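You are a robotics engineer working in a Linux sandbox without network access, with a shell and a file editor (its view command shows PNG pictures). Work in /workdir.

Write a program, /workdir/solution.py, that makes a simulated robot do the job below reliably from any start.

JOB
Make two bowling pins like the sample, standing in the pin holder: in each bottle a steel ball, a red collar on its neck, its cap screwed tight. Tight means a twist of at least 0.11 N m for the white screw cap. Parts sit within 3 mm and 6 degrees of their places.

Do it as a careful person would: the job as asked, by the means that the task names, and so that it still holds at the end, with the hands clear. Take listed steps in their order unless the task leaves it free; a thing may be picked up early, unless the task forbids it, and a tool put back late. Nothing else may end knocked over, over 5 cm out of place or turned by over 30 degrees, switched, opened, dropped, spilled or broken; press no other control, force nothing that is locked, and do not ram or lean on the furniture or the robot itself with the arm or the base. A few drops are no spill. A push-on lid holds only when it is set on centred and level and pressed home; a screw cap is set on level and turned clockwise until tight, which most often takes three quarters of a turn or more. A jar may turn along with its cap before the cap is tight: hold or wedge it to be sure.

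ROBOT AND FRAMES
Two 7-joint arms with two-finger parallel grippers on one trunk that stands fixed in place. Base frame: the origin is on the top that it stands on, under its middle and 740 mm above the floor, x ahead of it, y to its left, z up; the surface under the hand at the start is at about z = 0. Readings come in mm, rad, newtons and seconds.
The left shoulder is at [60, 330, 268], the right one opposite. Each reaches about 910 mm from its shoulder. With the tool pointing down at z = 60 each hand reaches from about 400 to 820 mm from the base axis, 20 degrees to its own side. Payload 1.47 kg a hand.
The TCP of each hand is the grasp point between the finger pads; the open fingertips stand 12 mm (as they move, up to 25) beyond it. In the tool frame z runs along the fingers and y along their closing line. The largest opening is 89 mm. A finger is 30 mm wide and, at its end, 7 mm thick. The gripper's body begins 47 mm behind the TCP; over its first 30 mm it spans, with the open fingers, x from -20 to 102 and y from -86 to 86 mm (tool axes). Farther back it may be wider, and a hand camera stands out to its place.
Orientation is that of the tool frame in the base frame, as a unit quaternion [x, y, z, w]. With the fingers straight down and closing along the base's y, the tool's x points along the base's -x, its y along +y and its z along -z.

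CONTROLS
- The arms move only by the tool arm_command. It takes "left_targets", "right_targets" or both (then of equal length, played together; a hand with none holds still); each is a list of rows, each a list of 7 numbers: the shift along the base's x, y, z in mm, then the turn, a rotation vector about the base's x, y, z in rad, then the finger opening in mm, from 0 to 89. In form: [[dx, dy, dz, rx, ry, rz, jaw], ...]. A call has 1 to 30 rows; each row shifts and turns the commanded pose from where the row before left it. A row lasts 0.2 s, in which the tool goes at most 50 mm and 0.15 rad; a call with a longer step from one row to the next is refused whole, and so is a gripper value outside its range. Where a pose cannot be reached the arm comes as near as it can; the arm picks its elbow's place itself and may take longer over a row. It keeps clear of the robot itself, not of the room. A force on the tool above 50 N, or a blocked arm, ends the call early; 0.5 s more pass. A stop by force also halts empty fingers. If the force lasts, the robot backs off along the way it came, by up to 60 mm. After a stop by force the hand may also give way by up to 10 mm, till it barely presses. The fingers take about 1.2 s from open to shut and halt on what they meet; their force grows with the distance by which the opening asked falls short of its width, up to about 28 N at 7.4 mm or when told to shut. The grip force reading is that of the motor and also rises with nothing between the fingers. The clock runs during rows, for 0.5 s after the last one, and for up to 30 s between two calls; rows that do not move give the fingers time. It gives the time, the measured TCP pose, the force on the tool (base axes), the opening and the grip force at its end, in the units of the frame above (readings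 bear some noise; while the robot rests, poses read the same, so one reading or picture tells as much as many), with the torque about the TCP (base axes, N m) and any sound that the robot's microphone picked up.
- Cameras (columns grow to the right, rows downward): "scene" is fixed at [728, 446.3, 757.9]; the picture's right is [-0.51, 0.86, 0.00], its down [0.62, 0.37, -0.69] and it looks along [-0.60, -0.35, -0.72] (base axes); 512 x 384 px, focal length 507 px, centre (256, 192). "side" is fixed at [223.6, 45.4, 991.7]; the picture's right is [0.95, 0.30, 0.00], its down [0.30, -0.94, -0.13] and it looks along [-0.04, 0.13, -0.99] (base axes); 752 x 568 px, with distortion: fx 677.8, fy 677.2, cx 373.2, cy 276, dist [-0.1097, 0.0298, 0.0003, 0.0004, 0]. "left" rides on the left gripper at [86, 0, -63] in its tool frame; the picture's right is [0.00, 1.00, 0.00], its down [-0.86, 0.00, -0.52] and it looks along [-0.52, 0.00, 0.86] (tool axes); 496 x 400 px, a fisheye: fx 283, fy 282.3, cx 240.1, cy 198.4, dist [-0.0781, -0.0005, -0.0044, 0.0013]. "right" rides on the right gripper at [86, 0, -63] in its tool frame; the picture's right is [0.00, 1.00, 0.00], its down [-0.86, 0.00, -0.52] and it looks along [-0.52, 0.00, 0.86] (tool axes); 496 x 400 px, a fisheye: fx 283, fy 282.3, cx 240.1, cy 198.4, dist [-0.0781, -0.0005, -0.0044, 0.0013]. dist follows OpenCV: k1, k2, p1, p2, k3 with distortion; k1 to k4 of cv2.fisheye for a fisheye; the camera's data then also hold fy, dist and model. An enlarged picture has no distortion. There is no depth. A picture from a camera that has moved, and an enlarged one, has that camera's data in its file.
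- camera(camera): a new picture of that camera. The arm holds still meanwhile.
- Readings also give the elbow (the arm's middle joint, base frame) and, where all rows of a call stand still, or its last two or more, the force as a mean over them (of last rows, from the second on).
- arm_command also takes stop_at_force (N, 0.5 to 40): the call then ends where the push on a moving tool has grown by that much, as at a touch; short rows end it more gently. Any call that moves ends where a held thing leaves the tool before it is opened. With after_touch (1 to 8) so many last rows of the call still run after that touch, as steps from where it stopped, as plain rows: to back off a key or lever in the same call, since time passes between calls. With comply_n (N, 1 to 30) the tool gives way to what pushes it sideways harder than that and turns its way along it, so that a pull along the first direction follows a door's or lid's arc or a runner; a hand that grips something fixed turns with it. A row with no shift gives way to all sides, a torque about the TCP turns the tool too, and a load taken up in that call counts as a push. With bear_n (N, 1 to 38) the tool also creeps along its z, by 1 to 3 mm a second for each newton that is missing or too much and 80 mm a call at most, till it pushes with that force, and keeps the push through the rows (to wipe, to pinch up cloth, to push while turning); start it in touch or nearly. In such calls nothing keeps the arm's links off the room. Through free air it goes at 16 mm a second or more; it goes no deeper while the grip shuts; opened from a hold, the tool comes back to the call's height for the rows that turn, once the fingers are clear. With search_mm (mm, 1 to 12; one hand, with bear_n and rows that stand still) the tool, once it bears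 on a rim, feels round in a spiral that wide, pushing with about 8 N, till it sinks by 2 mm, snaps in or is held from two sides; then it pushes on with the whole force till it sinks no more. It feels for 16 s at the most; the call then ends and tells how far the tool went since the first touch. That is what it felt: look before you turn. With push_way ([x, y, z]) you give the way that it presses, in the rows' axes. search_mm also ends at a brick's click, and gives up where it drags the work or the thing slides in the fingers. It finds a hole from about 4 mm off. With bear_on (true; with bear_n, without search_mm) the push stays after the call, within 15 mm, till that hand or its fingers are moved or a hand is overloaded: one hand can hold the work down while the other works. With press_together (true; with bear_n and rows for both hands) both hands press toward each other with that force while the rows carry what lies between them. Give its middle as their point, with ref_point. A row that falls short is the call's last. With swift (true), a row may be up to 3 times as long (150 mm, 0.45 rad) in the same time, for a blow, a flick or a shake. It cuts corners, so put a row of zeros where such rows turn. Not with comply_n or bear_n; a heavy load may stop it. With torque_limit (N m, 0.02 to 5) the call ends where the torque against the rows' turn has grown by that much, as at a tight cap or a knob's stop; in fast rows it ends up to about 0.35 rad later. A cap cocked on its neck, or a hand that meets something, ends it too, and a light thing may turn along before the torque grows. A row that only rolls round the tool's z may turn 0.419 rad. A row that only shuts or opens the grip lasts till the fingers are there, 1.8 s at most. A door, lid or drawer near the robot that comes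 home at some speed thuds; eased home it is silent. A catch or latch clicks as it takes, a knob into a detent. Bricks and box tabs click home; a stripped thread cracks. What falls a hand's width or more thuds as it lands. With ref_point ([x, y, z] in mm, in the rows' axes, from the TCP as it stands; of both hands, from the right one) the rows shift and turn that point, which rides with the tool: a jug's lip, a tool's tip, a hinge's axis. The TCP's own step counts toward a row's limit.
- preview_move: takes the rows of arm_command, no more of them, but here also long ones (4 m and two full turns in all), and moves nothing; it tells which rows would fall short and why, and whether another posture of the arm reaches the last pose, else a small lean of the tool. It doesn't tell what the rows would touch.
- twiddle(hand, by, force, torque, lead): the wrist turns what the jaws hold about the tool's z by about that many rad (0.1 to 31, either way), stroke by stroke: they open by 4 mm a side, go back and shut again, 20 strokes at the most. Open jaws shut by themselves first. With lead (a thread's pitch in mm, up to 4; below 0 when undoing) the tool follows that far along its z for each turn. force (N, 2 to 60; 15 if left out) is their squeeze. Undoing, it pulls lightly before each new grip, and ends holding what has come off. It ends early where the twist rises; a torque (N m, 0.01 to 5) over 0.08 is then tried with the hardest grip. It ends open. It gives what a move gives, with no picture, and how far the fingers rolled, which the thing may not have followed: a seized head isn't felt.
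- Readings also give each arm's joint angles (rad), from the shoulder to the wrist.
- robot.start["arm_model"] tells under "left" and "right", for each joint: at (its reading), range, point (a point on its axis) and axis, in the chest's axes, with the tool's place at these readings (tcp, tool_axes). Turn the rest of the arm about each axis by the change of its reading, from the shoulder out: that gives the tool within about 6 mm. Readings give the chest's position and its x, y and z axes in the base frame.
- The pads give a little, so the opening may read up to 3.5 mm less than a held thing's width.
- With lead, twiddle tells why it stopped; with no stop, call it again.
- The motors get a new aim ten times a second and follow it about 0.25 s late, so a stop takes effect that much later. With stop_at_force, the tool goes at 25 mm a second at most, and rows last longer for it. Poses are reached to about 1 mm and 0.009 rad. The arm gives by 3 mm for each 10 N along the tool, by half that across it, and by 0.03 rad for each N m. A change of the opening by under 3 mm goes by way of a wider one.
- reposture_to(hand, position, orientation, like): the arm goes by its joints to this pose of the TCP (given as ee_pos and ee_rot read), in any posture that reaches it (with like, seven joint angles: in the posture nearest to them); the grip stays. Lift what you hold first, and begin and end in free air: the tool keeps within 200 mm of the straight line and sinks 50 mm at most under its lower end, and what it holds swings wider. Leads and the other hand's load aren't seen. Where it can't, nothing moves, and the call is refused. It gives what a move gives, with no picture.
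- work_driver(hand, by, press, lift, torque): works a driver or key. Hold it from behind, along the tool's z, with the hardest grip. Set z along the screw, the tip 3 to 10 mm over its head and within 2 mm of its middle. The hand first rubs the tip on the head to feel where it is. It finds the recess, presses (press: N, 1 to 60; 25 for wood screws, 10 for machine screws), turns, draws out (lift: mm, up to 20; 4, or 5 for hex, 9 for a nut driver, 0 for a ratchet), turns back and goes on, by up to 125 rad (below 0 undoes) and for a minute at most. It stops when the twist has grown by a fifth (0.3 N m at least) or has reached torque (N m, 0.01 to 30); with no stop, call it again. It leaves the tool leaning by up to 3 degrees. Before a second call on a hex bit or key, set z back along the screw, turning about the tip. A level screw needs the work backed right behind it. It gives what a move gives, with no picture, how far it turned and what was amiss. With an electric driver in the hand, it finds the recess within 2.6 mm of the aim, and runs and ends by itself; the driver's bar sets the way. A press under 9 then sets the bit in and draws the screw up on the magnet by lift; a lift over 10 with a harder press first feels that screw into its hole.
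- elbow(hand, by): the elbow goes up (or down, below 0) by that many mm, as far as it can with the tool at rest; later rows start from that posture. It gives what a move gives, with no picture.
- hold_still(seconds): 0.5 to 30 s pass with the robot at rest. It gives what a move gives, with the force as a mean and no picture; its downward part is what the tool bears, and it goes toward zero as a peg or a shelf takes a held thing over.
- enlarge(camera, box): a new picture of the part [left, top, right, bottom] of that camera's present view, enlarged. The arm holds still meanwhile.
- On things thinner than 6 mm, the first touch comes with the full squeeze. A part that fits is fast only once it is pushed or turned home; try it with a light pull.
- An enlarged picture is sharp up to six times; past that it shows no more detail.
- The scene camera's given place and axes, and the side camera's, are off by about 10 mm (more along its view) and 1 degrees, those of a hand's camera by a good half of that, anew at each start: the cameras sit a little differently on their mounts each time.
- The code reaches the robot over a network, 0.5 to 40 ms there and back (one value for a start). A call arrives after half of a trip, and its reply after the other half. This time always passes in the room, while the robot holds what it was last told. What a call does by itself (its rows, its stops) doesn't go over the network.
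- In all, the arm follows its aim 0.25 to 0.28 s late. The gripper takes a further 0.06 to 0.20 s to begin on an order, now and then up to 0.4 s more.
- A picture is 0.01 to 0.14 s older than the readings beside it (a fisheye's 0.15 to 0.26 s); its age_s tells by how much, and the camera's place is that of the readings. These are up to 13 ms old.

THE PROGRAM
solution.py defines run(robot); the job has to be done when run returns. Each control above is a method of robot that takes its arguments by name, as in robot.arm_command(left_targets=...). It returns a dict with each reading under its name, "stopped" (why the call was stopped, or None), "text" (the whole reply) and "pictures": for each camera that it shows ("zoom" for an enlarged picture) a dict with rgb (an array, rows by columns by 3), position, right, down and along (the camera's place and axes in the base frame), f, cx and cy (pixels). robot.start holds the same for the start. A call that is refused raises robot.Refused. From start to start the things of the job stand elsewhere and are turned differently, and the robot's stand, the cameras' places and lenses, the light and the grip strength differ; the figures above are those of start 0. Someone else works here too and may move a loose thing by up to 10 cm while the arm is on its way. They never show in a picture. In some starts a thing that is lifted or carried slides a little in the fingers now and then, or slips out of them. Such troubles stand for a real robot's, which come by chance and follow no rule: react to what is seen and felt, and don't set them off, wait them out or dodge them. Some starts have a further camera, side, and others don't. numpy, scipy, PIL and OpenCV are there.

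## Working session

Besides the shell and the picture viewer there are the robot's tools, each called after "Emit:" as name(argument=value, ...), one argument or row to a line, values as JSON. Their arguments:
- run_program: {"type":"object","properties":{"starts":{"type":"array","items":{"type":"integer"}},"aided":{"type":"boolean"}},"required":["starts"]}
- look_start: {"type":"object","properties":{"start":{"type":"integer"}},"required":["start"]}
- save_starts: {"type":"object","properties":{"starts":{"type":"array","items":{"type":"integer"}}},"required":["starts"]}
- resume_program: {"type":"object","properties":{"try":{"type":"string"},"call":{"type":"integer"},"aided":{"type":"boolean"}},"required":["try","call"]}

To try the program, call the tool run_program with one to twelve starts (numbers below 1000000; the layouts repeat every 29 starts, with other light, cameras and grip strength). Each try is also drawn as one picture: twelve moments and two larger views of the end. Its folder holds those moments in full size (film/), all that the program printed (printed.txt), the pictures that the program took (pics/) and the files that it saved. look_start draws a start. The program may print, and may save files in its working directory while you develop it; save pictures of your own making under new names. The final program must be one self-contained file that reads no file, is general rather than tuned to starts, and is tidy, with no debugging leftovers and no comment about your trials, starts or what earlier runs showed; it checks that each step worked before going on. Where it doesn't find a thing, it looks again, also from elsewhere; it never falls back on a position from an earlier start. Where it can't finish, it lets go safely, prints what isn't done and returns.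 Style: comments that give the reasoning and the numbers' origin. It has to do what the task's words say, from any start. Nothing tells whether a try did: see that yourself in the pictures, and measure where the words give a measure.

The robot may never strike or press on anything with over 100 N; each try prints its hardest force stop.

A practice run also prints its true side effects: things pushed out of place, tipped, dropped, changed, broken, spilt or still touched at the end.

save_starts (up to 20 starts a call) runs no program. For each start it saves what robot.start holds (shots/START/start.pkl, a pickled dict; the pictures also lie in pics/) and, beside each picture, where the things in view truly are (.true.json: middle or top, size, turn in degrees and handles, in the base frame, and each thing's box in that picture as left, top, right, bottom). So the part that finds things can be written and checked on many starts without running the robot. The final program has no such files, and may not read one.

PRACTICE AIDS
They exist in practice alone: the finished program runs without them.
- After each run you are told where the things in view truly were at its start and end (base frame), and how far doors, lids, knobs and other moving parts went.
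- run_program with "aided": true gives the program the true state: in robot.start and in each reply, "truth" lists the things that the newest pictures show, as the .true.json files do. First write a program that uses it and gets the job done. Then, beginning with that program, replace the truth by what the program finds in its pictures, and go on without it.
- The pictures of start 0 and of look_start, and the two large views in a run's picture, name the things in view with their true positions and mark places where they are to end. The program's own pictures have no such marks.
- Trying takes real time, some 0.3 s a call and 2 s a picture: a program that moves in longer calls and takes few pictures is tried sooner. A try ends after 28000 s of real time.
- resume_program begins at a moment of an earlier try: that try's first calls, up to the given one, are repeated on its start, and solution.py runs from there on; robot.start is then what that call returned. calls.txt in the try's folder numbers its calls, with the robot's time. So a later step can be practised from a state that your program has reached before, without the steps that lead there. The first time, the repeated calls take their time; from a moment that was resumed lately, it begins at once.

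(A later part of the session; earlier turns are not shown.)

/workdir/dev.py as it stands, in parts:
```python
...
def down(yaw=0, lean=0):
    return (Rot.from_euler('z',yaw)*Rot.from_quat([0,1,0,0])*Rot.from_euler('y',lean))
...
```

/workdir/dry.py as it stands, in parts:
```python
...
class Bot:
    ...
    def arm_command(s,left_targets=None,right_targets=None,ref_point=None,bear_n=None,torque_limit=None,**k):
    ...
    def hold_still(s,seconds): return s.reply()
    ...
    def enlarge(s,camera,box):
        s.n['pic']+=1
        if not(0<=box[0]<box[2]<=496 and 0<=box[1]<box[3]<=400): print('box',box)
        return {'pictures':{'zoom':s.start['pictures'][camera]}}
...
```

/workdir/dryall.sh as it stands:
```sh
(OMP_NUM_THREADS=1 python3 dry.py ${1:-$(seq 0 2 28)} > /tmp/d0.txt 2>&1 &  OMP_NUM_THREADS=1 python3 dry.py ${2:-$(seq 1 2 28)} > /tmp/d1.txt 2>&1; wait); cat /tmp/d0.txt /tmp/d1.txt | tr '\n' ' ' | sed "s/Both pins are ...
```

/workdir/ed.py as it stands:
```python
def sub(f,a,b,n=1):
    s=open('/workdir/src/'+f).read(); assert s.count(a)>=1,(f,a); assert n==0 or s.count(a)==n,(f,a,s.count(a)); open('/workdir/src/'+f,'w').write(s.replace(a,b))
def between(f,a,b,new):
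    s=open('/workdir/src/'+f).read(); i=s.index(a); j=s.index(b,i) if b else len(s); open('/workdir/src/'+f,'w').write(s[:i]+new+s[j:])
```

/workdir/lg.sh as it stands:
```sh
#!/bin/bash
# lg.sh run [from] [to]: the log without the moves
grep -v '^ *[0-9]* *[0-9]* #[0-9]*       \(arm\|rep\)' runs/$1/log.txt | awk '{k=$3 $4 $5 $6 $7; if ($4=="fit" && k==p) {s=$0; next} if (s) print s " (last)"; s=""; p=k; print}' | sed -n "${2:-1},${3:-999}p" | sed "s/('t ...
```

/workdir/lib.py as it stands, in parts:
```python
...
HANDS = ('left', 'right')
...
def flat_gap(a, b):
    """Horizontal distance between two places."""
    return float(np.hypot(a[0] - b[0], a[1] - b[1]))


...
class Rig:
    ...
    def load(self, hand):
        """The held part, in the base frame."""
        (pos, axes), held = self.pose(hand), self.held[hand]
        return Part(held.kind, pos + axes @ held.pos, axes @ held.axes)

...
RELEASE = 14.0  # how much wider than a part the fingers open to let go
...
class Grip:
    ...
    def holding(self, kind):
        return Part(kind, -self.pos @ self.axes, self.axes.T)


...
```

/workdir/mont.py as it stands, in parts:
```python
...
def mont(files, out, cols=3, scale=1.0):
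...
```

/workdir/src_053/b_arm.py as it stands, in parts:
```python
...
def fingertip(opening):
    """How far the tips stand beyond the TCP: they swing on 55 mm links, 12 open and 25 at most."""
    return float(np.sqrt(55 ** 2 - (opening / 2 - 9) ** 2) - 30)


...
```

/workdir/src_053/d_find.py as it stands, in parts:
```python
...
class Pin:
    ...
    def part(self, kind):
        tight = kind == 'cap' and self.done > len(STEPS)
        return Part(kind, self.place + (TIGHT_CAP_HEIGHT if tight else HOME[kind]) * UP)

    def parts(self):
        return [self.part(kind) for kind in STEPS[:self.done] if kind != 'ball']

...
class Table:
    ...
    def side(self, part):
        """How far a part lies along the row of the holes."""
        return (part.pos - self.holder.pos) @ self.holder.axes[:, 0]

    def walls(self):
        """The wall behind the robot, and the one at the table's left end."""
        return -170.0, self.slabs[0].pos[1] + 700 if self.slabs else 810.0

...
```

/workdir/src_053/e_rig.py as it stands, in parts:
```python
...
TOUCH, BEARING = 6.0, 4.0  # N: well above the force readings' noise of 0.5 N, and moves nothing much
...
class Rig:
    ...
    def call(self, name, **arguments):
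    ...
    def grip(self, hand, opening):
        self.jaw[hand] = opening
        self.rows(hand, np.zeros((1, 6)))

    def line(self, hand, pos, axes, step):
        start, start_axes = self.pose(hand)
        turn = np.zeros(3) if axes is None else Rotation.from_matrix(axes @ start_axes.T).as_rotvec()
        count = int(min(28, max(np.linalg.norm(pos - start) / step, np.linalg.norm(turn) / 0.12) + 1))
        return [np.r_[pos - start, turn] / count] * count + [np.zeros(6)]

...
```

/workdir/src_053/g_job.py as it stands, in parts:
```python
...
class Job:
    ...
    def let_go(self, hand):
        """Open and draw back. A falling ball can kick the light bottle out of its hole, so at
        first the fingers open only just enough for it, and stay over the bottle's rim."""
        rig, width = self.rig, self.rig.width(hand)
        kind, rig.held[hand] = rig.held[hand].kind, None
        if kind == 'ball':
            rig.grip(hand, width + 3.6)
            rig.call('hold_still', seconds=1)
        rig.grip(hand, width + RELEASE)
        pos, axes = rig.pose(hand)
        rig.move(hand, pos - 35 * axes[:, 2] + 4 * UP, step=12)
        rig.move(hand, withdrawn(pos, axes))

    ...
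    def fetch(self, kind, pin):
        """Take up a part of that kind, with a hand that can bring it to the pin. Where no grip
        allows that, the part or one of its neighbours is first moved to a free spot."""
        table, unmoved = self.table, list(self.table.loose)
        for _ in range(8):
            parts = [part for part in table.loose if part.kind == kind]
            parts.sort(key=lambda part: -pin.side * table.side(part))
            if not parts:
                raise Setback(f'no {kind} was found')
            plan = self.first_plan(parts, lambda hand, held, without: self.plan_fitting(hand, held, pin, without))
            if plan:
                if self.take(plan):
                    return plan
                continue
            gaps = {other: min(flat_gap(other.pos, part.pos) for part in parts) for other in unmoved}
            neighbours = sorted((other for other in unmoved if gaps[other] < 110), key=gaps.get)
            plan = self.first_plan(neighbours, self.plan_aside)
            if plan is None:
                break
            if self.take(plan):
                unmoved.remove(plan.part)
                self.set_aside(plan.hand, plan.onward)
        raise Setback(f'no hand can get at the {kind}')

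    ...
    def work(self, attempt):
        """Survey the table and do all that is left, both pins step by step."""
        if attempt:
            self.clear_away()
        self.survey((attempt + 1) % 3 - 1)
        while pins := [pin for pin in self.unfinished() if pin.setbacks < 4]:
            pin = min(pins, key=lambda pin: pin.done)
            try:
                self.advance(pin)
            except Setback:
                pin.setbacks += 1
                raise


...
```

```bash
cd /workdir; cat > tw.py <<'E'
# tw.py run from to kinds...: the readings with the true places
import pickle, numpy as np,sys
from scipy.spatial.transform import Rotation as Ro
R=pickle.load(open(f'runs/{sys.argv[1]}/readings.pkl','rb'))
for r in R:
    if int(sys.argv[2])<=r['n']<=int(sys.argv[3]):
        a=r['args']; h=a.get('hand') or ('left' if 'left_targets' in a else 'right' if 'right_targets' in a else h)
        p=np.array(r[h+'_ee_pos']); A=Ro.from_quat(r[h+'_ee_rot']).as_matrix(); out=[]
        for k in sys.argv[4:]:
            T=[t for t in r['truth'] or [] if t['name'].endswith(k)]
            if T: t=min(T,key=lambda t:np.linalg.norm(p-t['centre'])); out.append('%s %s t%d in %s'%(k,np.array(t['centre'],int),t['tilt'],((t['centre']-p)@A).round(1)))
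        print(r['n'],r['name'][:3],h[0],p,'lean %.0f'%np.degrees(np.arcsin(-A[2,0])),'w',r[h+'_gripper_width'],'F',np.round(r.get(h+'_mean force',r[h+'_force']),1),*out,(r['stopped'] or '')[:60])
E
W=150 ./lg.sh 056_start2911 | grep -B8 -A6 'slipped' | head -24;  grep -n -m1 LOST runs/056_start2911/log.txt | cut -c1-60
```

```text
 99 168 #109 fit_in left pin1:1 
 102 172 #112 fit aim<fit_in v23 ball 0.98/42 [233.1 279. 165.6] moved [-0.9 1.6 1.8] tilt 0.1 ([233.0, 279.0, 164.0], 2)
 102 172 #112 fit locate<aim v23 bottle 0.99/179 [220. 304. 68.] moved [ 1.3 -0.2 -0. ] tilt 0.0 ([220.0, 303.0, 68.0], 0)
 102 173 #113 LOST stopped in row 4 (left hand): the held thing left the tool; the commanded pose is now the measured one right_elbow: [-5.9, -318.9, 
left joints allow a turn about the tool's z of: [5.934, -0.873]
chest position: [0.1, -0.3, 267.9]
chest axes: [[1.0, 0.0, 0.0], [0.0, 1.0, 0.0], [0.0, 0.0, 1.0]]
stopped in row 4 (left hand): the held thing left the tool; the commanded pose is now the measured one
 102 173 #113 SETBACK in fit_in the ball slipped out of the left hand
 102 173 #113 SETBACK in advance the ball slipped out of the left hand
 102 173 #113 clear_away
 104 177 #114 survey 1
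 128 210 #135 found [('bot', [194.0, 341.0, 44.0], 90), ('cap', [420.0, 320.0, 10.0], 0), ('cap', [373.0, 57.0, 13.0], 15), ('col', [343.0, 232.0, 11.
 128 210 #135 advance pin1:1
 128 210 #135 is_home pin1:1 ball
 130 214 #137 fit locate<holds_ball v34 bottle 0.11/233 [220. 302. 59.7] moved [ 0.4 -1.5 -8.3] tilt 0.0 ([194.0, 343.0, 43.0], 90)
355: 102  173 #113    LOST stopped in row 4 (left hand): the
```

```bash
cd /workdir; W=150 ./lg.sh 056_start2911 | grep 'take.*ball\|aside'; python3 tw.py 056_start2911 100 114 ball bottle | cut -c1-190; grep -n . runs/055_start2910/calls.txt | sed -n 62,112p | awk '{printf "%s %s %s; ", $1,$2,substr($4,1,3)}' | sed 's/[0-9]*://g'; ls runs/055_start2910/pics | grep png | sed -n 15,34p | tr '\n' ' '
```

```text
 69 108 #68 take right lean 15 open 36 cost 0.7 ball [110. 218. 8.]
 75 121 #75 fit look_closely<take v18 ball 0.87/79 [112. 216. 8.] moved [-0.6 -0.9 0. ] tilt 0.0 ([112.0, 215.0, 8.0], 0)
 90 149 #97 take left lean -45 open 26 cost 10.5 ball [150. 372. 8.]
 95 159 #102 fit look_closely<take v22 ball 0.86/69 [151.4 373. 8. ] moved [0.7 0.9 0. ] tilt 0.0 ([152.0, 372.0, 8.0], 0)
100 rep l [211.7 399.6  92.7] lean -45 w 26.4 F [ 0.  -0.5 -0.4] ball [152 372   8] t0 in [-13.7  -1.3 106.4] bottle [220 303  68] t0 in [  5.  -91.8  39.6] 
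104 arm l [190.2 390.5  67. ] lean -45 w 26.4 F [-1.1  1.2  0.2] ball [152 372   8] t0 in [-11.4  -1.3  71.8] bottle [220 303  68] t0 in [  6.4 -92.1   5.2] 
105 arm l [157.1 375.2  32.9] lean -45 w 26.4 F [-1.6 -0.1  0.6] ball [152 372   8] t0 in [-13.5  -0.9  21.8] bottle [220 303  68] t0 in [  5.3 -91.4 -44.8] 
106 arm l [157.3 376.   33.2] lean -45 w 26.4 F [-2.5 -1.3  2.3] ball [152 372   8] t0 in [-13.4  -1.5  22.3] bottle [220 303  68] t0 in [  5.3 -92.1 -44.2] 
107 arm l [158.4 376.   33.1] lean -45 w 16.2 F [-0.6 -0.   0.3] ball [151 373   8] t2 in [-12.1   0.4  23.4] bottle [220 303  68] t0 in [  6.2 -92.1 -42.7] 
108 arm l [157.3 375.8  36.8] lean -45 w 16.2 F [ 0.2  0.6 -0.9] ball [150 372  12] t2 in [-11.7  -0.3  23.3] bottle [220 303  68] t0 in [  2.8 -92.4 -40.8] 
109 arm l [212.7 400.6  92. ] lean -45 w 16.2 F [-0.5 -0.4  0.6] ball [205 397  67] t2 in [-11.7  -0.1  23.7] bottle [220 303  68] t0 in [  6.6 -92.   40.7] 
110 rep l [237.6 271.9 259.2] lean -45 w 16.2 F [0.8 1.2 0.2] ball [234 279 234] t2 in [-12.2   0.5  23.4] bottle [220 303  68] t0 in [-110.1    0.5  160.3] 
111 rep l [237.4 271.6 189. ] lean -45 w 16.2 F [ 1.  -1.2  0. ] ball [234 278 164] t2 in [-12.6   0.3  22.8] bottle [220 303  68] t0 in [-60.3   0.8 110.9] 
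114 rep l [423.2 637.  286.1] lean 2 w 0.0 F [-0.5  0.7 -0.1] ball [201 310  35] t109 in [ 252.  -304.8  250.9] bottle [194 343  43] t90 in [ 256.5 -271.6  241.8] 
62 94.5 arm; 63 95.7 arm; 64 97.2 arm; 65 98.3 arm; 66 98.7 enl; 67 100.4 arm; 68 101.7 rep; 69 102.7 rep; 70 103.0 cam; 71 103.4 enl; 72 103.5 pre; 73 104.6 arm; 74 107.5 arm; 75 109.0 arm; 76 110.6 arm; 77 111.9 arm; 78 113.5 rep; 79 113.8 enl; 80 114.8 arm; 81 116.1 arm; 82 117.1 arm; 83 118.0 arm; 84 120.1 arm; 85 121.5 arm; 86 123.0 hol; 87 124.1 arm; 88 125.7 arm; 89 126.8 arm; 90 128.2 rep; 91 128.6 enl; 92 130.3 arm; 93 132.2 rep; 94 132.5 cam; 95 132.9 enl; 96 132.9 pre; 97 134.1 arm; 98 137.0 arm; 99 138.3 arm; 100 139.7 arm; 101 141.0 arm; 102 142.9 rep; 103 143.2 enl; 104 144.2 arm; 105 145.6 arm; 106 146.5 arm; 107 148.6 arm; 108 150.0 arm; 109 151.5 hol; 110 152.7 arm; 111 154.2 arm; 112 155.3 arm; 033_left.png 044_zoom.png 056_zoom.png 060_left.png 071_zoom.png 082_zoom.png 086_left.png 087_zoom.png 097_zoom.png 111_zoom.png 115_left.png 116_zoom.png 125_zoom.png 137_zoom.png 141_right.png 144_right.png 146_right.png 148_right.png 150_right.png 154_left.png 
```

```bash
cd /workdir; python3 - <<'E'
import cv2,mont
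P='runs/055_start2910/pics/'
mont.mont([cv2.resize(cv2.imread(P+f+'_zoom.png'),(330,330)) for f in ('116','125','137')],'v/m.png',3)
E
grep -n . runs/055_start2910/calls.txt | sed -n 112,118p;  W=150 ./lg.sh 056_start2910 | grep 'take.*ball\|aside'
```

```text
112:112 155.3 s arm_command
113:113 156.4 s reposture_to
114:114 156.8 s enlarge
115:115 161.2 s reposture_to
116:116 163.5 s reposture_to
117:117 163.8 s camera
118:118 166.7 s reposture_to
 60 94 #65 take left lean 0 open 36 cost 0.0 ball [349. 283. 26.]
 63 99 #70 fit look_closely<take v18 ball 0.91/75 [348.2 283.7 26. ] moved [-0.7 0.3 0. ] tilt 0.0 ([349.0, 284.0, 26.0], 0)
 76 124 #90 take left lean -15 open 36 cost 0.3 ball [287. 402. 14.]
 79 129 #94 fit look_closely<take v22 ball 0.87/69 [285.8 402.2 14. ] moved [-0.1 0.7 0. ] tilt 0.0 ([287.0, 403.0, 14.0], 0)
```

View /workdir/v/m.png

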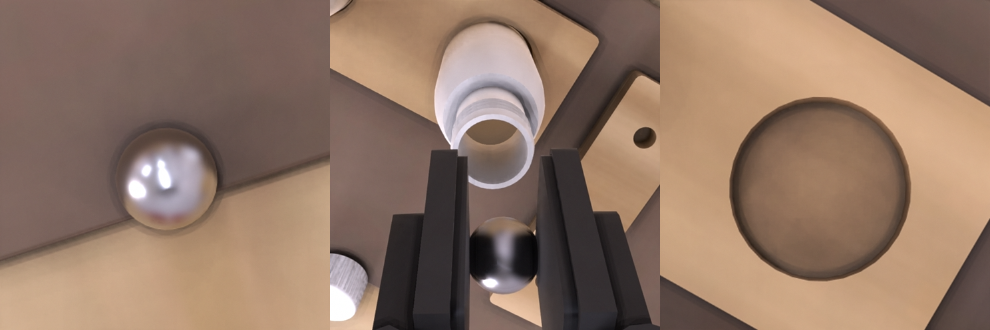

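```bash
cd /workdir; cat > solution.py <<'E'
import numpy as np
from scipy.spatial.transform import Rotation as Ro
def show(n,r,h='left'):
    p=np.array(r[h+'_ee_pos']); A=Ro.from_quat(r[h+'_ee_rot']).as_matrix(); out=[]
    for t in r.get('truth') or []:
        if t['name'].endswith(('ball','bottle')) and t['centre'][1]>150: out.append('%s %s t%d in %s'%(t['name'][-6:],np.array(t['centre'],int),t['tilt'],((t['centre']-p)@A).round(1)))
    print(n,r['t'],p,'lean %.0f'%np.degrees(np.arcsin(-A[2,0])),r[h+'_gripper_width'],r[h+'_force'],*out,[l for l in r['text'].split('\n') if 'sound' in l or 'thud' in l])
def run(robot):
    r=robot.start; show(0,r); w=r['left_gripper_width']
    r=robot.hold_still(seconds=1); show(1,r)
E
```

```text
(no output)
```

Emit:
resume_program(
  try="055_start2910",
  call=108,
  aided=true,
)

```text
start 2910: the program ran to its end; ended at 152 s after 1 calls; force stops 0; side effects: pin weight1 on the floor; picture: runs/057_start2910/film.png
truly, at the start (base frame, mm): empty white bottle middle [363.0, 123.0, 62.0], turned -108.0 degrees; steel ball middle [287.0, 403.0, 14.0], turned -167.0 degrees; red collar middle [466.0, 296.0, 5.0], turned -169.0 degrees; empty white bottle middle [431.0, 53.0, 56.0], turned 81.0 degrees; steel ball middle [349.0, 284.0, 26.0], turned -65.0 degrees; red collar middle [139.0, 135.0, 5.0], turned -175.0 degrees; white screw cap middle [229.0, 371.0, 16.0], turned 18.0 degrees; white screw cap middle [414.0, 192.0, 15.0], turned 70.0 degrees; red t-shirt middle [348.0, 580.0, 22.0]; pin work board middle [310.0, 160.0, 73.0], turned 90.0 degrees; pin holder middle [270.0, 160.0, 15.0], turned 90.0 degrees; green long-sleeved shirt middle [319.0, -251.0, 26.0]; folded t-shirt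 middle [89.0, 550.0, 31.0], turned 91.0 degrees; folded t-shirt middle [89.0, 558.0, 10.0], turned 89.0 degrees
truly, at the end (base frame, mm): empty white bottle middle [370.0, 186.0, 25.0], turned 134.0 degrees; steel ball middle [660.0, 352.0, -719.0], turned -165.0 degrees; red collar middle [482.0, 320.0, 5.0], turned -177.0 degrees; empty white bottle middle [271.0, 116.0, 68.0], turned 63.0 degrees; steel ball middle [271.0, 116.0, 24.0], turned -107.0 degrees; red collar middle [139.0, 135.0, 5.0], turned -175.0 degrees; white screw cap middle [229.0, 371.0, 16.0], turned 18.0 degrees; white screw cap middle [416.0, 191.0, 14.0], turned 70.0 degrees; pin holder middle [270.0, 160.0, 15.0], turned 90.0 degrees; pin work board middle [310.0, 160.0, 73.0], turned 90.0 degrees; green long-sleeved shirt middle [319.0, -251.0, 26.0]; red t-shirt middle [348.0, 580.0, 22.0]; folded t-shirt middle [89.0, 550.0, 31.0], turned 91.0 degrees; folded t-shirt middle [89.0, 558.0, 10.0], turned 89.0 degrees
0 150.0 [267.5 199.8 152.1] lean -15 19.4 [0.4, 0.0, -0.5] bottle [349 214  31] t104 in [-106.6  -29.    96.5] l ball [372 230  22] t87 in [-135.9  -26.8   97.8] ['heard: thud']
1 151.5 [267.6 199.8 152.2] lean -15 19.4 [0.3, -0.4, 0.2] bottle [370 186  25] t90 in [-112.   -63.7  101.2] l ball [ 659  352 -724] t79 in [-629.9  -67.5  736.7] ['heard: thud, thud']
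```

```bash
cd /workdir; python3 - <<'E'
s=open('solution.py').read()
s=s[:s.index('def run')]+'''def run(robot):
    r=robot.start; show(0,r); w=r['left_gripper_width']
    r=robot.enlarge(camera='left',box=[170,170,310,310]); r=robot.enlarge(camera='scene',box=[230,140,350,260])
    r=robot.arm_command(left_targets=[[0,0,0,0,0,0,w+3.6]]); show(1,r)
'''
open('solution.py','w').write(s)
E
```

```text
(no output)
```

Emit:
resume_program(
  try="055_start2910",
  call=107,
  aided=true,
)

```text
start 2910: the program ran to its end; ended at 150 s after 3 calls; force stops 0; side effects: pin weight1 on the floor; pin collar1 on the floor; picture: runs/058_start2910/film.png
truly, at the start (base frame, mm): empty white bottle middle [363.0, 123.0, 62.0], turned -108.0 degrees; steel ball middle [287.0, 403.0, 14.0], turned -167.0 degrees; red collar middle [466.0, 296.0, 5.0], turned -169.0 degrees; empty white bottle middle [431.0, 53.0, 56.0], turned 81.0 degrees; steel ball middle [349.0, 284.0, 26.0], turned -65.0 degrees; red collar middle [139.0, 135.0, 5.0], turned -175.0 degrees; white screw cap middle [229.0, 371.0, 16.0], turned 18.0 degrees; white screw cap middle [414.0, 192.0, 15.0], turned 70.0 degrees; red t-shirt middle [348.0, 580.0, 22.0]; pin work board middle [310.0, 160.0, 73.0], turned 90.0 degrees; pin holder middle [270.0, 160.0, 15.0], turned 90.0 degrees; green long-sleeved shirt middle [319.0, -251.0, 26.0]; folded t-shirt middle [89.0, 550.0, 31.0], turned 91.0 degrees; folded t-shirt middle [89.0, 558.0, 10.0], turned 89.0 degrees
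truly, at the end (base frame, mm): empty white bottle middle [335.0, 223.0, 33.0], turned -48.0 degrees; steel ball middle [394.0, 262.0, 14.0], turned 44.0 degrees; red collar middle [466.0, 296.0, 5.0], turned -169.0 degrees; empty white bottle middle [271.0, 116.0, 68.0], turned 63.0 degrees; steel ball middle [271.0, 116.0, 24.0], turned -107.0 degrees; red collar middle [139.0, 135.0, 5.0], turned -175.0 degrees; white screw cap middle [229.0, 371.0, 16.0], turned 18.0 degrees; white screw cap middle [414.0, 192.0, 15.0], turned 70.0 degrees; pin holder middle [270.0, 160.0, 15.0], turned 90.0 degrees; pin work board middle [310.0, 160.0, 73.0], turned 90.0 degrees; green long-sleeved shirt middle [319.0, -251.0, 26.0]; red t-shirt middle [348.0, 580.0, 22.0]; folded t-shirt middle [89.0, 550.0, 31.0], turned 91.0 degrees; folded t-shirt middle [89.0, 558.0, 10.0], turned 89.0 degrees
0 148.6 [267.6 199.8 151.9] lean -15 16.2 [-0.1, 0.3, 3.8] bottle [271 202  68] t0 in [-25.7  -0.   80. ] l ball [272 202 130] t1 in [-10.4  -0.4  19.9] []
1 150.1 [267.6 199.8 152.1] lean -15 20.1 [0.7, 0.6, 0.4] bottle [334 223  34] t107 in [-97.6 -13.6  95.8] l ball [386 257  15] t90 in [-162.4  -10.4   97.9] ['heard: thud']
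```

```bash
cd /workdir; ls runs/058_start2910/film runs/058_start2910/pics | tr '\n' ' '; cat > t66.py <<'E'
# all ball drops: where the bottle is after the release
import pickle, numpy as np,glob
from scipy.spatial.transform import Rotation as Ro
out=[]
for d in sorted(glob.glob('runs/0[345]*/readings.pkl')):
    R=pickle.load(open(d,'rb'))
    for i,r in enumerate(R[1:-2],1):
        for h in('left','right'):
            w0,w1=R[i-1][h+'_gripper_width'],r[h+'_gripper_width']
            if 14<w0<17.5 and w1>18 and r[h+'_ee_pos'][2]>130 and r.get('truth') and R[i-1].get('truth'):
                p=np.array(r[h+'_ee_pos']); A=Ro.from_quat(r[h+'_ee_rot']).as_matrix()
                def near(r,k):
                    T=[t for t in r['truth'] if t['name'].endswith(k)]; return min(T,key=lambda t:np.linalg.norm((p-t['centre'])[:2])) if T else None
                b0,b1,s0=near(R[i-1],'bottle'),near(r,'bottle'),near(R[i-1],'ball')
                if not(b0 and b1 and s0): continue
                out.append((abs((b1['yaw']-b0['yaw']+180)%360-180),b1['tilt'],b1['centre'][2],round(np.degrees(np.arcsin(-A[2,0]))),(np.array(s0['centre'])-b0['centre']).tolist(),d[5:-13]))
print(len(out)); a=np.array([o[:4] for o in out]); print(np.percentile(a[:,0],[10,25,50,75,90,99]))
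for o in sorted(out)[-14:]: print(o)
E
python3 t66.py
```

```text
runs/058_start2910/film: 00_0s.png 01_12s.png 02_22s.png 03_44s.png 04_56s.png 05_69s.png 06_80s.png 07_92s.png 08_105s.png 09_124s.png 10_140s.png 11_150s.png  runs/058_start2910/pics: 132_zoom.json 132_zoom.png 133_zoom.json 133_zoom.png 229
[0. 0. 0. 1. 2. 7.]
(3.0, 0, 68.0, 0, [1.0, -1.0, 62.0], '048_start176')
(3.0, 3, 69.0, 0, [1.0, 0.0, 63.0], '047_start160')
(3.0, 8, 70.0, -15, [0.0, -1.0, 62.0], '040_start92')
(4.0, 0, 68.0, -15, [0.0, 0.0, 66.0], '030_start8')
(4.0, 0, 68.0, -15, [0.0, 1.0, 62.0], '049_start186')
(4.0, 0, 68.0, 0, [1.0, -1.0, 64.0], '031_start20')
(4.0, 0, 68.0, 0, [2.0, 1.0, 64.0], '031_start1')
(4.0, 5, 69.0, 15, [1.0, 1.0, 62.0], '051_start214')
(5.0, 0, 68.0, 0, [1.0, 1.0, 63.0], '047_start161')
(7.0, 0, 68.0, 0, [0.0, 0.0, 63.0], '051_start218')
(7.0, 0, 68.0, 15, [-1.0, 1.0, 63.0], '031_start11')
(7.0, 29, 69.0, 0, [0.0, 0.0, 66.0], '031_start2')
(10.0, 0, 68.0, 15, [-1.0, 1.0, 63.0], '052_start207')
(10.0, 68, 50.0, -15, [-1.0, 0.0, 66.0], '031_start6')
```

```bash
cd /workdir; python3 - <<'E'
s=open('solution.py').read()
s=s[:s.index('def run')]; open('diag_head.py','w').write(s)
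s+='''def run(robot):
    r=robot.start; show(0,r); w=r['left_gripper_width']
    r=robot.arm_command(left_targets=[[0,0,0,0,0,0,w+3.6]]*8,bear_n=4,push_way=[0,0,-1]); show(1,r)
    r=robot.enlarge(camera='left',box=[170,170,310,310])
    r=robot.arm_command(left_targets=[[0,0,4,0,0,0,w+3.6]]); show(2,r)
'''
open('solution.py','w').write(s)
E
```

```text
(no output)
```

Emit:
resume_program(
  try="055_start2910",
  call=107,
  aided=true,
)

```text
start 2910: the program ran to its end; ended at 152 s after 3 calls; force stops 0; side effects: none; picture: runs/059_start2910/film.png
truly, at the start (base frame, mm): empty white bottle middle [363.0, 123.0, 62.0], turned -108.0 degrees; steel ball middle [287.0, 403.0, 14.0], turned -167.0 degrees; red collar middle [466.0, 296.0, 5.0], turned -169.0 degrees; empty white bottle middle [431.0, 53.0, 56.0], turned 81.0 degrees; steel ball middle [349.0, 284.0, 26.0], turned -65.0 degrees; red collar middle [139.0, 135.0, 5.0], turned -175.0 degrees; white screw cap middle [229.0, 371.0, 16.0], turned 18.0 degrees; white screw cap middle [414.0, 192.0, 15.0], turned 70.0 degrees; red t-shirt middle [348.0, 580.0, 22.0]; pin work board middle [310.0, 160.0, 73.0], turned 90.0 degrees; pin holder middle [270.0, 160.0, 15.0], turned 90.0 degrees; green long-sleeved shirt middle [319.0, -251.0, 26.0]; folded t-shirt middle [89.0, 550.0, 31.0], turned 91.0 degrees; folded t-shirt middle [89.0, 558.0, 10.0], turned 89.0 degrees
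truly, at the end (base frame, mm): empty white bottle middle [270.0, 202.0, 68.0], turned -77.0 degrees; steel ball middle [270.0, 202.0, 24.0], turned 130.0 degrees; red collar middle [466.0, 296.0, 5.0], turned -169.0 degrees; empty white bottle middle [271.0, 116.0, 68.0], turned 63.0 degrees; red collar middle [139.0, 135.0, 5.0], turned -175.0 degrees; white screw cap middle [229.0, 371.0, 16.0], turned 18.0 degrees; white screw cap middle [414.0, 192.0, 15.0], turned 70.0 degrees; pin holder middle [270.0, 160.0, 15.0], turned 90.0 degrees; pin work board middle [310.0, 160.0, 73.0], turned 90.0 degrees; green long-sleeved shirt middle [319.0, -251.0, 26.0]; red t-shirt middle [348.0, 580.0, 22.0]; folded t-shirt middle [89.0, 550.0, 31.0], turned 91.0 degrees; folded t-shirt middle [89.0, 558.0, 10.0], turned 89.0 degrees
0 148.6 [267.6 199.8 151.9] lean -15 16.2 [-0.1, 0.3, 3.8] bottle [271 202  68] t0 in [-25.7  -0.   80. ] l ball [272 202 130] t1 in [-10.4  -0.4  19.9] []
1 151.0 [267.  199.9 151.9] lean -15 19.9 [0.1, -0.5, 3.4] bottle [270 203  68] t1 in [-25.8   1.   79.9] l ball [270 202  24] t70 in [-36.8   0.  122.5] ['heard: thud']
2 151.7 [267.  200.  153.6] lean -15 19.9 [0.1, 0.5, 0.4] bottle [270 202  68] t0 in [-25.7   0.   81.7] l ball [270 202  24] t69 in [-3.720e+01 -1.000e-01  1.242e+02] []
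```

```bash
cd /workdir; cp diag_head.py solution.py; cat >> solution.py <<'E'
def run(robot):
    r=robot.start; show(0,r)
    r=robot.hold_still(seconds=3); show(0,r)
    for k in range(5):
        r=robot.arm_command(left_targets=[[-13/5,25/5,-13/5,0,0,0,0]]); show(k+1,r)
E
python3 vz.py 2 056_start2911:22,23
```

```text
[(496, 496, 3), (496, 496, 3)]
```

Emit:
resume_program(
  try="056_start2911",
  call=112,
  aided=true,
)

```text
start 2911: the program ran to its end; ended at 179 s after 6 calls; force stops 0; side effects: none; picture: runs/060_start2911/film.png
truly, at the start (base frame, mm): empty white bottle middle [297.0, 453.0, 62.0], turned -17.0 degrees; steel ball middle [152.0, 372.0, 8.0], turned 150.0 degrees; red collar middle [343.0, 231.0, 11.0], turned 118.0 degrees; empty white bottle middle [407.0, 147.0, 56.0], turned -24.0 degrees; steel ball middle [112.0, 215.0, 8.0], turned -26.0 degrees; red collar middle [386.0, 412.0, 5.0], turned 20.0 degrees; white screw cap middle [372.0, 56.0, 13.0], turned -56.0 degrees; white screw cap middle [420.0, 319.0, 10.0], turned -43.0 degrees; green long-sleeved shirt middle [269.0, -151.0, 26.0]; pin work board middle [260.0, 260.0, 73.0], turned 90.0 degrees; red t-shirt middle [298.0, 680.0, 22.0]; pin holder middle [220.0, 260.0, 15.0], turned 90.0 degrees
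truly, at the end (base frame, mm): empty white bottle middle [211.0, 325.0, 43.0], turned -153.0 degrees; steel ball middle [228.0, 288.0, 35.0], turned 48.0 degrees; red collar middle [343.0, 231.0, 11.0], turned 118.0 degrees; empty white bottle middle [220.0, 217.0, 68.0], turned 24.0 degrees; steel ball middle [220.0, 217.0, 24.0], turned -55.0 degrees; red collar middle [386.0, 412.0, 5.0], turned 20.0 degrees; white screw cap middle [372.0, 56.0, 13.0], turned -56.0 degrees; white screw cap middle [420.0, 319.0, 10.0], turned -43.0 degrees; pin holder middle [220.0, 260.0, 15.0], turned 90.0 degrees; pin work board middle [260.0, 260.0, 73.0], turned 90.0 degrees; green long-sleeved shirt middle [269.0, -151.0, 26.0]; red t-shirt middle [298.0, 680.0, 22.0]; folded t-shirt middle [39.0, 650.0, 31.0], turned 91.0 degrees; folded t-shirt middle [39.0, 658.0, 10.0], turned 89.0 degrees
0 172.0 [237.4 271.6 189.2] lean -45 16.0 [-0.4, -0.6, -0.6] bottle [220 303  68] t0 in [-60.4   0.7 111.1] l ball [233 279 164] t2 in [-11.7  -0.1  23.9] bottle [220 217  68] t0 in [-112.9  -42.5   58.5] l ball [220 217  24] t165 in [-144.1  -42.5   89.6] []
0 175.6 [237.5 271.6 189.4] lean -45 16.0 [0.6, 0.2, -0.3] bottle [220 303  68] t0 in [-60.5   0.7 111.2] l ball [234 279 164] t2 in [-12.2   0.7  23.7] bottle [220 217  68] t0 in [-113.1  -42.5   58.5] l ball [220 217  24] t165 in [-144.3  -42.4   89.6] []
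1 176.3 [234.9 276.3 186.4] lean -45 16.0 [0.0, 0.1, 0.2] bottle [220 303  68] t0 in [-62.1   0.5 105.3] l ball [231 283 161] t2 in [-12.5  -0.   23.4] bottle [220 217  68] t0 in [-114.7  -42.7   52.7] l ball [220 217  24] t165 in [-145.8  -42.7   83.8] []
2 177.3 [232.1 281.1 184.3] lean -45 0.0 [0.2, -0.5, 0.3] bottle [210 327  43] t90 in [-64.1   4.  135.8] l ball [215 311  35] t148 in [-81.3   0.3 129.9] bottle [220 217  68] t0 in [-117.1  -42.7   47.3] l ball [220 217  24] t165 in [-148.3  -42.6   78.4] ['heard: thud']
3 178.0 [229.5 285.6 181.4] lean -45 0.0 [0.7, 0.3, 0.5] bottle [211 325  43] t90 in [-67.3   3.8 128.5] l ball [228 288  35] t44 in [-101.6   -0.   105.4] bottle [220 217  68] t0 in [-118.8  -42.6   41.5] l ball [220 217  24] t165 in [-150.   -42.5   72.6] []
4 178.8 [226.  290.4 178.6] lean -45 0.0 [-0.7, 0.5, 0.3] bottle [211 325  43] t90 in [-69.5   4.4 122.3] l ball [228 288  35] t44 in [-103.8    0.6   99.3] bottle [220 217  68] t0 in [-121.   -42.    35.3] l ball [220 217  24] t165 in [-152.2  -41.9   66.4] []
5 179.5 [224.  295.8 176.4] lean -45 0.0 [0.2, 0.3, -0.7] bottle [211 325  43] t90 in [-72.    3.5 116.7] l ball [228 288  35] t44 in [-106.3   -0.4   93.7] bottle [220 217  68] t0 in [-123.5  -42.9   29.8] l ball [220 217  24] t165 in [-154.6  -42.9   60.8] []
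```

View /workdir/v/m.png

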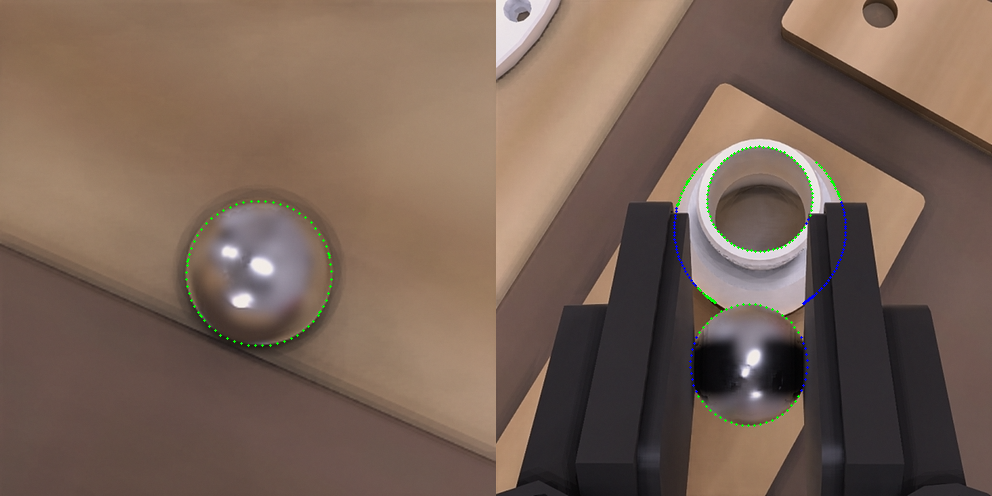

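```bash
cd /workdir; grep -n -A22 'def fingertip' src/b_arm.py; cat > t67.py <<'E'
# margins of the ball grips
from ds import *; import collections
L=collections.defaultdict(list)
for d in sorted(glob.glob('runs/0[456789]*/readings.pkl')):
    if int(d[5:8])<int(sys.argv[1]): continue
    R=pickle.load(open(d,'rb')); cur=[]
    for r in R:
        H=[h for h in HANDS if 14<r[h+'_gripper_width']<17.5]
        T=[t for t in r.get('truth') or [] if t['name'].endswith('ball')]
        if H and T:
            h=H[0]; p=np.array(r[h+'_ee_pos']); A=Rotation.from_quat(r[h+'_ee_rot']).as_matrix(); t=min(T,key=lambda t:np.linalg.norm(p-t['centre']))
            if not cur: at=t['centre']
            cur.append((t['centre']-p)@A)
        elif cur and not H:
            m=np.mean(cur[:3],0); L[int(d.split('start')[1].split('/')[0])%29].append(round(min(15-abs(m[0]),fingertip(16)-m[2]),1)); cur=[]
for k in sorted(L): print(k,*sorted(L[k])[:6],end=' | ')
E
python3 t67.py 40
```

```text
119:def fingertip(opening):
120-    """How far the tips stand beyond the TCP: they swing on 55 mm links, 12 open and 25 at most."""
121-    return float(np.sqrt(55 ** 2 - (opening / 2 - 9) ** 2) - 30)
122-
123-
124-def gripper_spheres(opening):
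125-    tip, half = fingertip(opening), opening / 2
126-    knuckle = np.interp(opening, [0, 16, 37, 55, 89], [55, 61, 69, 76, 87]) - 9
127-    knuckle_z = np.interp(opening, [0, 16, 37, 55, 89], [-41, -43, -48, -55, -70])
128-    finger = np.array(
129-        [(x, half + 3.5, tip - d, 3.5) for x in (-11.5, -4, 4, 11.5) for d in (3.5, 9.5)]
130-        + [(x, half + 6.5, tip - d, 6.5) for x in (-9, 0, 9) for d in (18, 27, 36)]
131-        + [(0, half + 9, tip - 46, 11), (0, half + 17, tip - 60, 11), (0, knuckle, knuckle_z, 10),
132-           (0, (knuckle + 40) / 2, (knuckle_z - 95) / 2, 13)])
133-    return np.vstack([finger, finger * [1, -1, 1, 1], GRIPPER_BODY])
134-
135-
136-def arm_spheres(hand, q):
137-    """Centres (postures x spheres x 3) and radii of the links' spheres."""
138-    axes, origins = link_frames(hand, np.atleast_2d(q))
139-    mirror = [1, 1 if hand == 'left' else -1, 1]
140-    centres = [(link[:, :3] * mirror) @ axes[j].transpose(0, 2, 1) + origins[j][:, None]
141-               for j, link in enumerate(LINKS)]
0 -221.8 4.7 5.0 6.1 6.6 | 1 5.5 6.4 6.5 6.6 | 2 4.7 6.3 | 3 5.8 6.4 6.7 7.6 | 4 3.4 5.2 5.6 5.7 5.9 5.9 | 5 4.6 5.0 5.2 5.2 5.2 5.8 | 6 3.1 4.6 4.8 5.4 5.8 5.9 | 7 4.1 5.2 5.5 5.8 6.5 7.1 | 8 4.4 5.0 5.2 5.8 6.5 6.5 | 9 5.6 5.9 6.0 6.2 6.6 6.8 | 10 -65.6 4.2 4.9 5.0 5.2 5.3 | 11 -286.1 0.4 1.0 1.4 1.5 1.9 | 12 3.6 4.3 4.3 4.4 4.5 4.6 | 13 2.0 2.8 3.8 4.5 4.5 5.1 | 14 3.8 4.4 4.5 4.5 4.9 5.0 | 15 -63.3 6.2 6.5 6.7 6.7 6.8 | 16 -105.6 3.7 3.9 4.0 4.1 6.4 | 17 3.4 5.1 6.3 6.6 6.8 6.8 | 18 6.0 6.0 6.2 6.9 | 19 3.9 5.4 5.7 5.7 5.8 6.3 | 20 4.5 4.8 5.5 5.6 5.8 5.8 | 21 4.8 5.9 6.0 6.3 | 22 2.9 4.0 4.7 4.8 | 25 5.2 6.0 | 28 1.8 2.9 3.6 3.8 4.7 5.1 | 
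```

```bash
cd /workdir; W=150 ./lg.sh 056_start2911 | grep 'fit aim' | cut -c12-130; cat > t68.py <<'E'
from ds import *; import dry
E
sed -n 1,60p t53.py
```

```text
fit aim<fit_in v12 bottle 0.75/415 [219.3 218.3 111.2] moved [-0.1 0.7 -0.7] tilt 1.0 ([220.0, 217.0, 112.0], 0)
fit aim<fit_in v12 bottle 0.34/339 [224.2 208.9 118.8] moved [ 0.9 -1.7 1. ] tilt 15.9 ([220.0, 217.0, 112.0], 0) (last
fit aim<fit_in v15 bottle 0.70/327 [217.1 306. 109.4] moved [-2.3 2.7 -2.2] tilt 2.6 ([220.0, 302.0, 113.0], 0)
fit aim<fit_in v15 bottle 0.38/351 [224. 295.5 112.6] moved [-0.1 0.2 -2.6] tilt 11.2 ([220.0, 302.0, 113.0], 0) (last)
 fit aim<fit_in v19 ball 0.88/59 [221.6 217. 164.2] moved [ 1. -0.2 0.2] tilt 0.1 ([222.0, 216.0, 164.0], 7)
12 fit aim<fit_in v23 ball 0.98/42 [233.1 279. 165.6] moved [-0.9 1.6 1.8] tilt 0.1 ([233.0, 279.0, 164.0], 2)
23 fit aim<fit_in v68 collar 0.99/201 [220.9 218.8 159.4] moved [ 0.1 1. -0.5] tilt 0.1 ([220.0, 217.0, 160.0], 0)
49 fit aim<fit_in v71 cap 0.95/102 [221.7 219.6 164.4] moved [ 0.5 1. -1.4] tilt 1.5 ([221.0, 218.0, 165.0], 1)
# a part put at odd places: is there a plan to take it and fit it?
from fake import *
L=int(sys.argv[1]); kind_=sys.argv[2]
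for xy in eval(sys.argv[3]):
    t,rig=world(L); t.known=True
    for pin in t.pins: pin.place=t.hole(pin); pin.done=STEPS.index(kind_)
    part=min((p for p in t.loose if p.kind==kind_),key=lambda p:p.pos[0]); t.loose=[p for p in t.loose if STEPS.index(p.kind)>=STEPS.index(kind_)]
    part.pos[:2]=xy; t.rest(part)
    job=Job.__new__(Job); job.table,job.rig,job.failed=t,rig,[]; t0=time.time()
    plan=job.first_plan([part],lambda hand,held,without: job.plan_fitting(hand,held,t.pins[1],without))
    r=None
    if plan:
        sp=rig.space(plan.hand,plan.grip.opening); r=plan_route(sp,rig.parked(plan.hand),plan.posture,[])
    print(xy,plan and (plan.hand,round(np.degrees(plan.grip.lean)),round(plan.grip.cost,1),r and len(r)),'%.0fs'%(time.time()-t0),flush=True)
```

```bash
cd /workdir; tail -22 dry.py; grep -n 'bear_n' -B2 -A6 dry.py fake.py | head -40
```

```text
def clasp(self,hand,kind): self.rig.robot.size=2*RADIUS[kind]-0.3; _clasp(self,hand,kind)
Job.clasp=clasp
Job.inspect=lambda self,view,pin,kind: Part(kind,pin.place+(TIGHT_CAP_HEIGHT if self.rig.robot.turned>9 else HOME[kind])*UP)
_hb=Job.holds_ball
Job.holds_ball=lambda self,pin: (_hb(self,pin),True)[1]
_t=Job.tighten
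def tighten(self,pin): self.rig.robot.turned=0; _t(self,pin); self.rig.robot.turned=0
Job.tighten=tighten
_aside=Job.set_aside
def aside(self,h,*a): print('   aside',self.rig.held[h].kind); _aside(self,h,*a)
Job.set_aside=aside
_init=Job.__init__
def init(self,robot): _init(self,robot); robot.job=self; self.rig.seeing=os.environ.get("SEE","left right").split()
Job.__init__=init
for s in map(int,sys.argv[1:]):
    t,rig=world(s); t0=time.time()
    def update(self,views):
        if not self.slabs: self.slabs,self.sample,self.loose,self.domes=t.slabs,t.sample,t.loose,t.domes
        for pin in self.pins: pin.place=self.hole(pin)
        self.known=True
    Table.update=update
    b=Bot(rig.robot.start); print(s,end=': '); run(b); print('    ',b.n,'%.0fs'%(time.time()-t0),flush=True)
dry.py-13-        return r
dry.py-14-    def reposture_to(s,hand,position,orientation,like): s.q[hand]=np.array(like); s.n['rep']+=1; return s.reply()
dry.py:15:    def arm_command(s,left_targets=None,right_targets=None,ref_point=None,bear_n=None,torque_limit=None,**k):
dry.py-16-        h='left' if left_targets else 'right'; rows=np.array(left_targets or right_targets); p,A=tool_pose(h,s.q[h]); s.n['arm']+=1
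dry.py-17-        assert len(rows)<=30 and np.linalg.norm(rows[:,:3],axis=1).max()<=50 and np.linalg.norm(rows[:,3:6],axis=1).max()<=0.15 and 0<=rows[0,6]<=89,rows
dry.py-18-        ref=np.array(ref_point or [0,0,0.]); stop=None
dry.py:19:        if bear_n and not abs(rows[:,5]).any() and s.job.rig.held[h]:
dry.py-20-            L=s.job.rig.load(h); onpin=any(flat_gap(L.pos,x.place)<5 for x in s.job.table.pins); rows[0,2]=(HOME[L.kind] if onpin else 6+HALF_HEIGHT[L.kind])-L.pos[2]
dry.py-21-        for r in rows:
dry.py-22-            R=Rotation.from_rotvec(r[3:6]).as_matrix(); p=p+ref+r[:3]-R@ref; ref=R@ref; A=R@A
dry.py-23-            q=nearest_posture(h,p,A,s.q[h])
dry.py-24-            if q is None: print('   short',h,p); break
dry.py-25-            s.q[h]=q
```

```bash
cd /workdir; python3 - <<'E'
s=open('dry.py').read()
s=s.replace("_init=Job.__init__","""_take=Job.take
def take(self,plan):
    if os.environ.get('BALLS') and plan.part.kind=='ball':
        m=plan.grip.holding('ball').pos; print('[%s%.0f m%.1f c%.0f]'%(plan.hand[0],np.degrees(plan.grip.lean),min(15-abs(m[0]),fingertip(16)-m[2]),plan.grip.cost))
    return _take(self,plan)
Job.take=take
_init=Job.__init__""").replace("print('    ',b.n,'%.0fs'%(time.time()-t0),flush=True)","print('    ',*([] if os.environ.get('BALLS') else [b.n,'%.0fs'%(time.time()-t0)]),flush=True)")
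open('dry.py','w').write(s)
E
sed -i 's/cut -c1-1200/cut -c1-2000/' dryall.sh
BALLS=1 bash dryall.sh; echo; cat > /tmp/e.py <<'E'
from ed import *
sub('e_rig.py','''    def line(self, hand, pos, axes, step):''','''    def open_bearing(self, hand, opening):
        """Open the fingers while they press down. The push takes a second to build up."""
        rows = [[0.0] * 6 + [float(jaw)] for jaw in [self.jaw[hand]] * 5 + [opening] * 8]
        self.jaw[hand] = opening
        self.call('arm_command', **{hand + '_targets': rows}, bear_n=TOUCH, push_way=[0, 0, -1])

    def line(self, hand, pos, axes, step):''')
between('g_job.py','''        """Open and draw back.''','''        rig.grip(hand, width + RELEASE)''','''        """Open and draw back. A falling ball can kick the light bottle out of its hole, so at first
        the fingers open only just enough for the ball, and hold the bottle down by its rim."""
        rig, width = self.rig, self.rig.width(hand)
        kind, rig.held[hand] = rig.held[hand].kind, None
        if kind == 'ball':
            rig.open_bearing(hand, width + 3.6)
''')
sub('g_job.py','''            parts.sort(key=lambda part: -pin.side * table.side(part))
''','''            parts.sort(key=lambda part: (not table.hemmed_in(part), -pin.side * table.side(part)))
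''')
sub('d_find.py','''    def walls(self):''','''    def hemmed_in(self, part):
        """Whether a ball will be hard to get at once the empty holes are filled. The gripper is
        about 130 mm wide, and a ball cannot be taken by its top."""
        return part.kind == 'ball' and any(pin.done == 0 and flat_gap(part.pos, pin.place) < 110 for pin in self.pins)

    def walls(self):''')
sub('g_job.py','''        """Survey the table and do all that is left, both pins step by step."""''','''        """Survey the table and do all that is left, both pins step by step. The first ball goes in
        before the second bottle stands in the way."""''')
sub('g_job.py','pin = min(pins, key=lambda pin: pin.done)','pin = min(pins, key=lambda pin: max(pin.done, 1))')
E
python3 /tmp/e.py; python3 build.py; BALLS=1 bash dryall.sh
```

```text
0: [l0 m7.0 c0] [l-15 m5.7 c0] ok 2: [l-15 m5.7 c0] [l-15 m5.7 c0] ok 4: [r0 m7.0 c0] [r-15 m4.5 c3] ok 6: [r15 m5.7 c1] [r0 m7.0 c0] ok 8: [r0 m7.0 c0] [l-15 m5.7 c0] ok 10: [l0 m7.0 c0] [l-15 m5.7 c0] ok 12: [r-30 m5.1 c1] [l-30 m5.1 c1] ok 14: [l-30 m5.1 c1] [l-30 m5.1 c1] ok 16: [l0 m7.0 c0] [l-15 m5.7 c0] ok 18: [l0 m7.0 c0] [l0 m7.0 c0] ok 20: [r0 m6.0 c2] [r-15 m5.7 c0] ok 22: [l30 m5.1 c2] [l-30 m5.1 c1] ok 24: [l0 m7.0 c0] [r0 m7.0 c0] ok 26: [l0 m7.0 c0] [r15 m5.7 c1] ok 28: [r15 m5.7 c1] [l15 m5.7 c1] ok 1: [r0 m7.0 c0] [r0 m7.0 c0] ok 3: [l0 m7.0 c0] [r0 m7.0 c0] ok 5: [r-15 m5.7 c0] [r-15 m5.7 c0] ok 7: [r0 m7.0 c0] [r15 m5.7 c1] ok 9: [r0 m7.0 c0] [r0 m7.0 c0] ok 11: [r15 m5.7 c1] [l-45 m2.8 c10] ok 13: [l15 m5.7 c1] [l30 m5.1 c2] ok 15: [r0 m7.0 c0] [r0 m7.0 c0] ok 17: [r0 m7.0 c1] [r0 m7.0 c0] ok 19: [r0 m7.0 c0] [r-15 m5.7 c0] ok 21: [r0 m7.0 c0] [l-15 m5.7 c0] ok 23: [r0 m7.0 c0] [r-15 m5.7 c0] ok 25: [l0 m7.0 c0] [r-15 m5.7 c0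] ok 27: [r0 m6.0 c3] [l-30 m5.1 c2] ok 

1884 lines
0: [l0 m7.0 c0] [r-30 m5.1 c1] ok 2: [l-15 m5.7 c0] [l-15 m5.7 c0] ok 4: [r-15 m5.7 c2] [r0 m7.0 c0] ok 6: [r0 m7.0 c0] [r15 m5.7 c1] ok 8: [r0 m7.0 c0] [l-15 m5.7 c0] ok 10: [l0 m7.0 c0] [l-15 m5.7 c0] ok 12: [r-30 m5.1 c1] [l-30 m5.1 c1] ok 14: [l-30 m5.1 c1] [l-15 m5.7 c0] ok 16: [l0 m7.0 c0] [l-15 m5.7 c0] ok 18: [r0 m7.0 c0] [r0 m7.0 c0] ok 20: [l0 m6.0 c2] [r-15 m5.7 c0] ok 22: [l15 m5.7 c1] [l-15 m5.7 c0] ok 24: [l0 m7.0 c0] [r0 m7.0 c0] ok 26: [l0 m7.0 c1] [r15 m5.7 c1] ok 28: [r-15 m5.7 c0] [l15 m5.7 c1] ok 1: [r0 m7.0 c0] [r0 m7.0 c0] ok 3: [l0 m7.0 c0] [r0 m7.0 c0] ok 5: [r-15 m5.7 c0] [r-15 m5.7 c0] ok 7: [r0 m7.0 c0] [r15 m5.7 c1] ok 9: [r0 m7.0 c0] [r0 m7.0 c0] ok 11: [r15 m5.7 c1] [l-45 m2.8 c10] ok 13: [r-15 m5.7 c0] [l30 m5.1 c2] ok 15: [r0 m7.0 c0] [r0 m7.0 c0] ok 17: [r0 m7.0 c1] [r0 m7.0 c0] ok 19: [r0 m7.0 c0] [r-15 m5.7 c0] ok 21: [r0 m7.0 c0] [l-15 m5.7 c0] ok 23: [r0 m7.0 c0] [r-15 m5.7 c0] ok 25: [l0 m7.0 c0] [r-15 m5.7 c0] ok 27: [r0 m6.0 c3] [l-30 m5.1 c2] ok 
```

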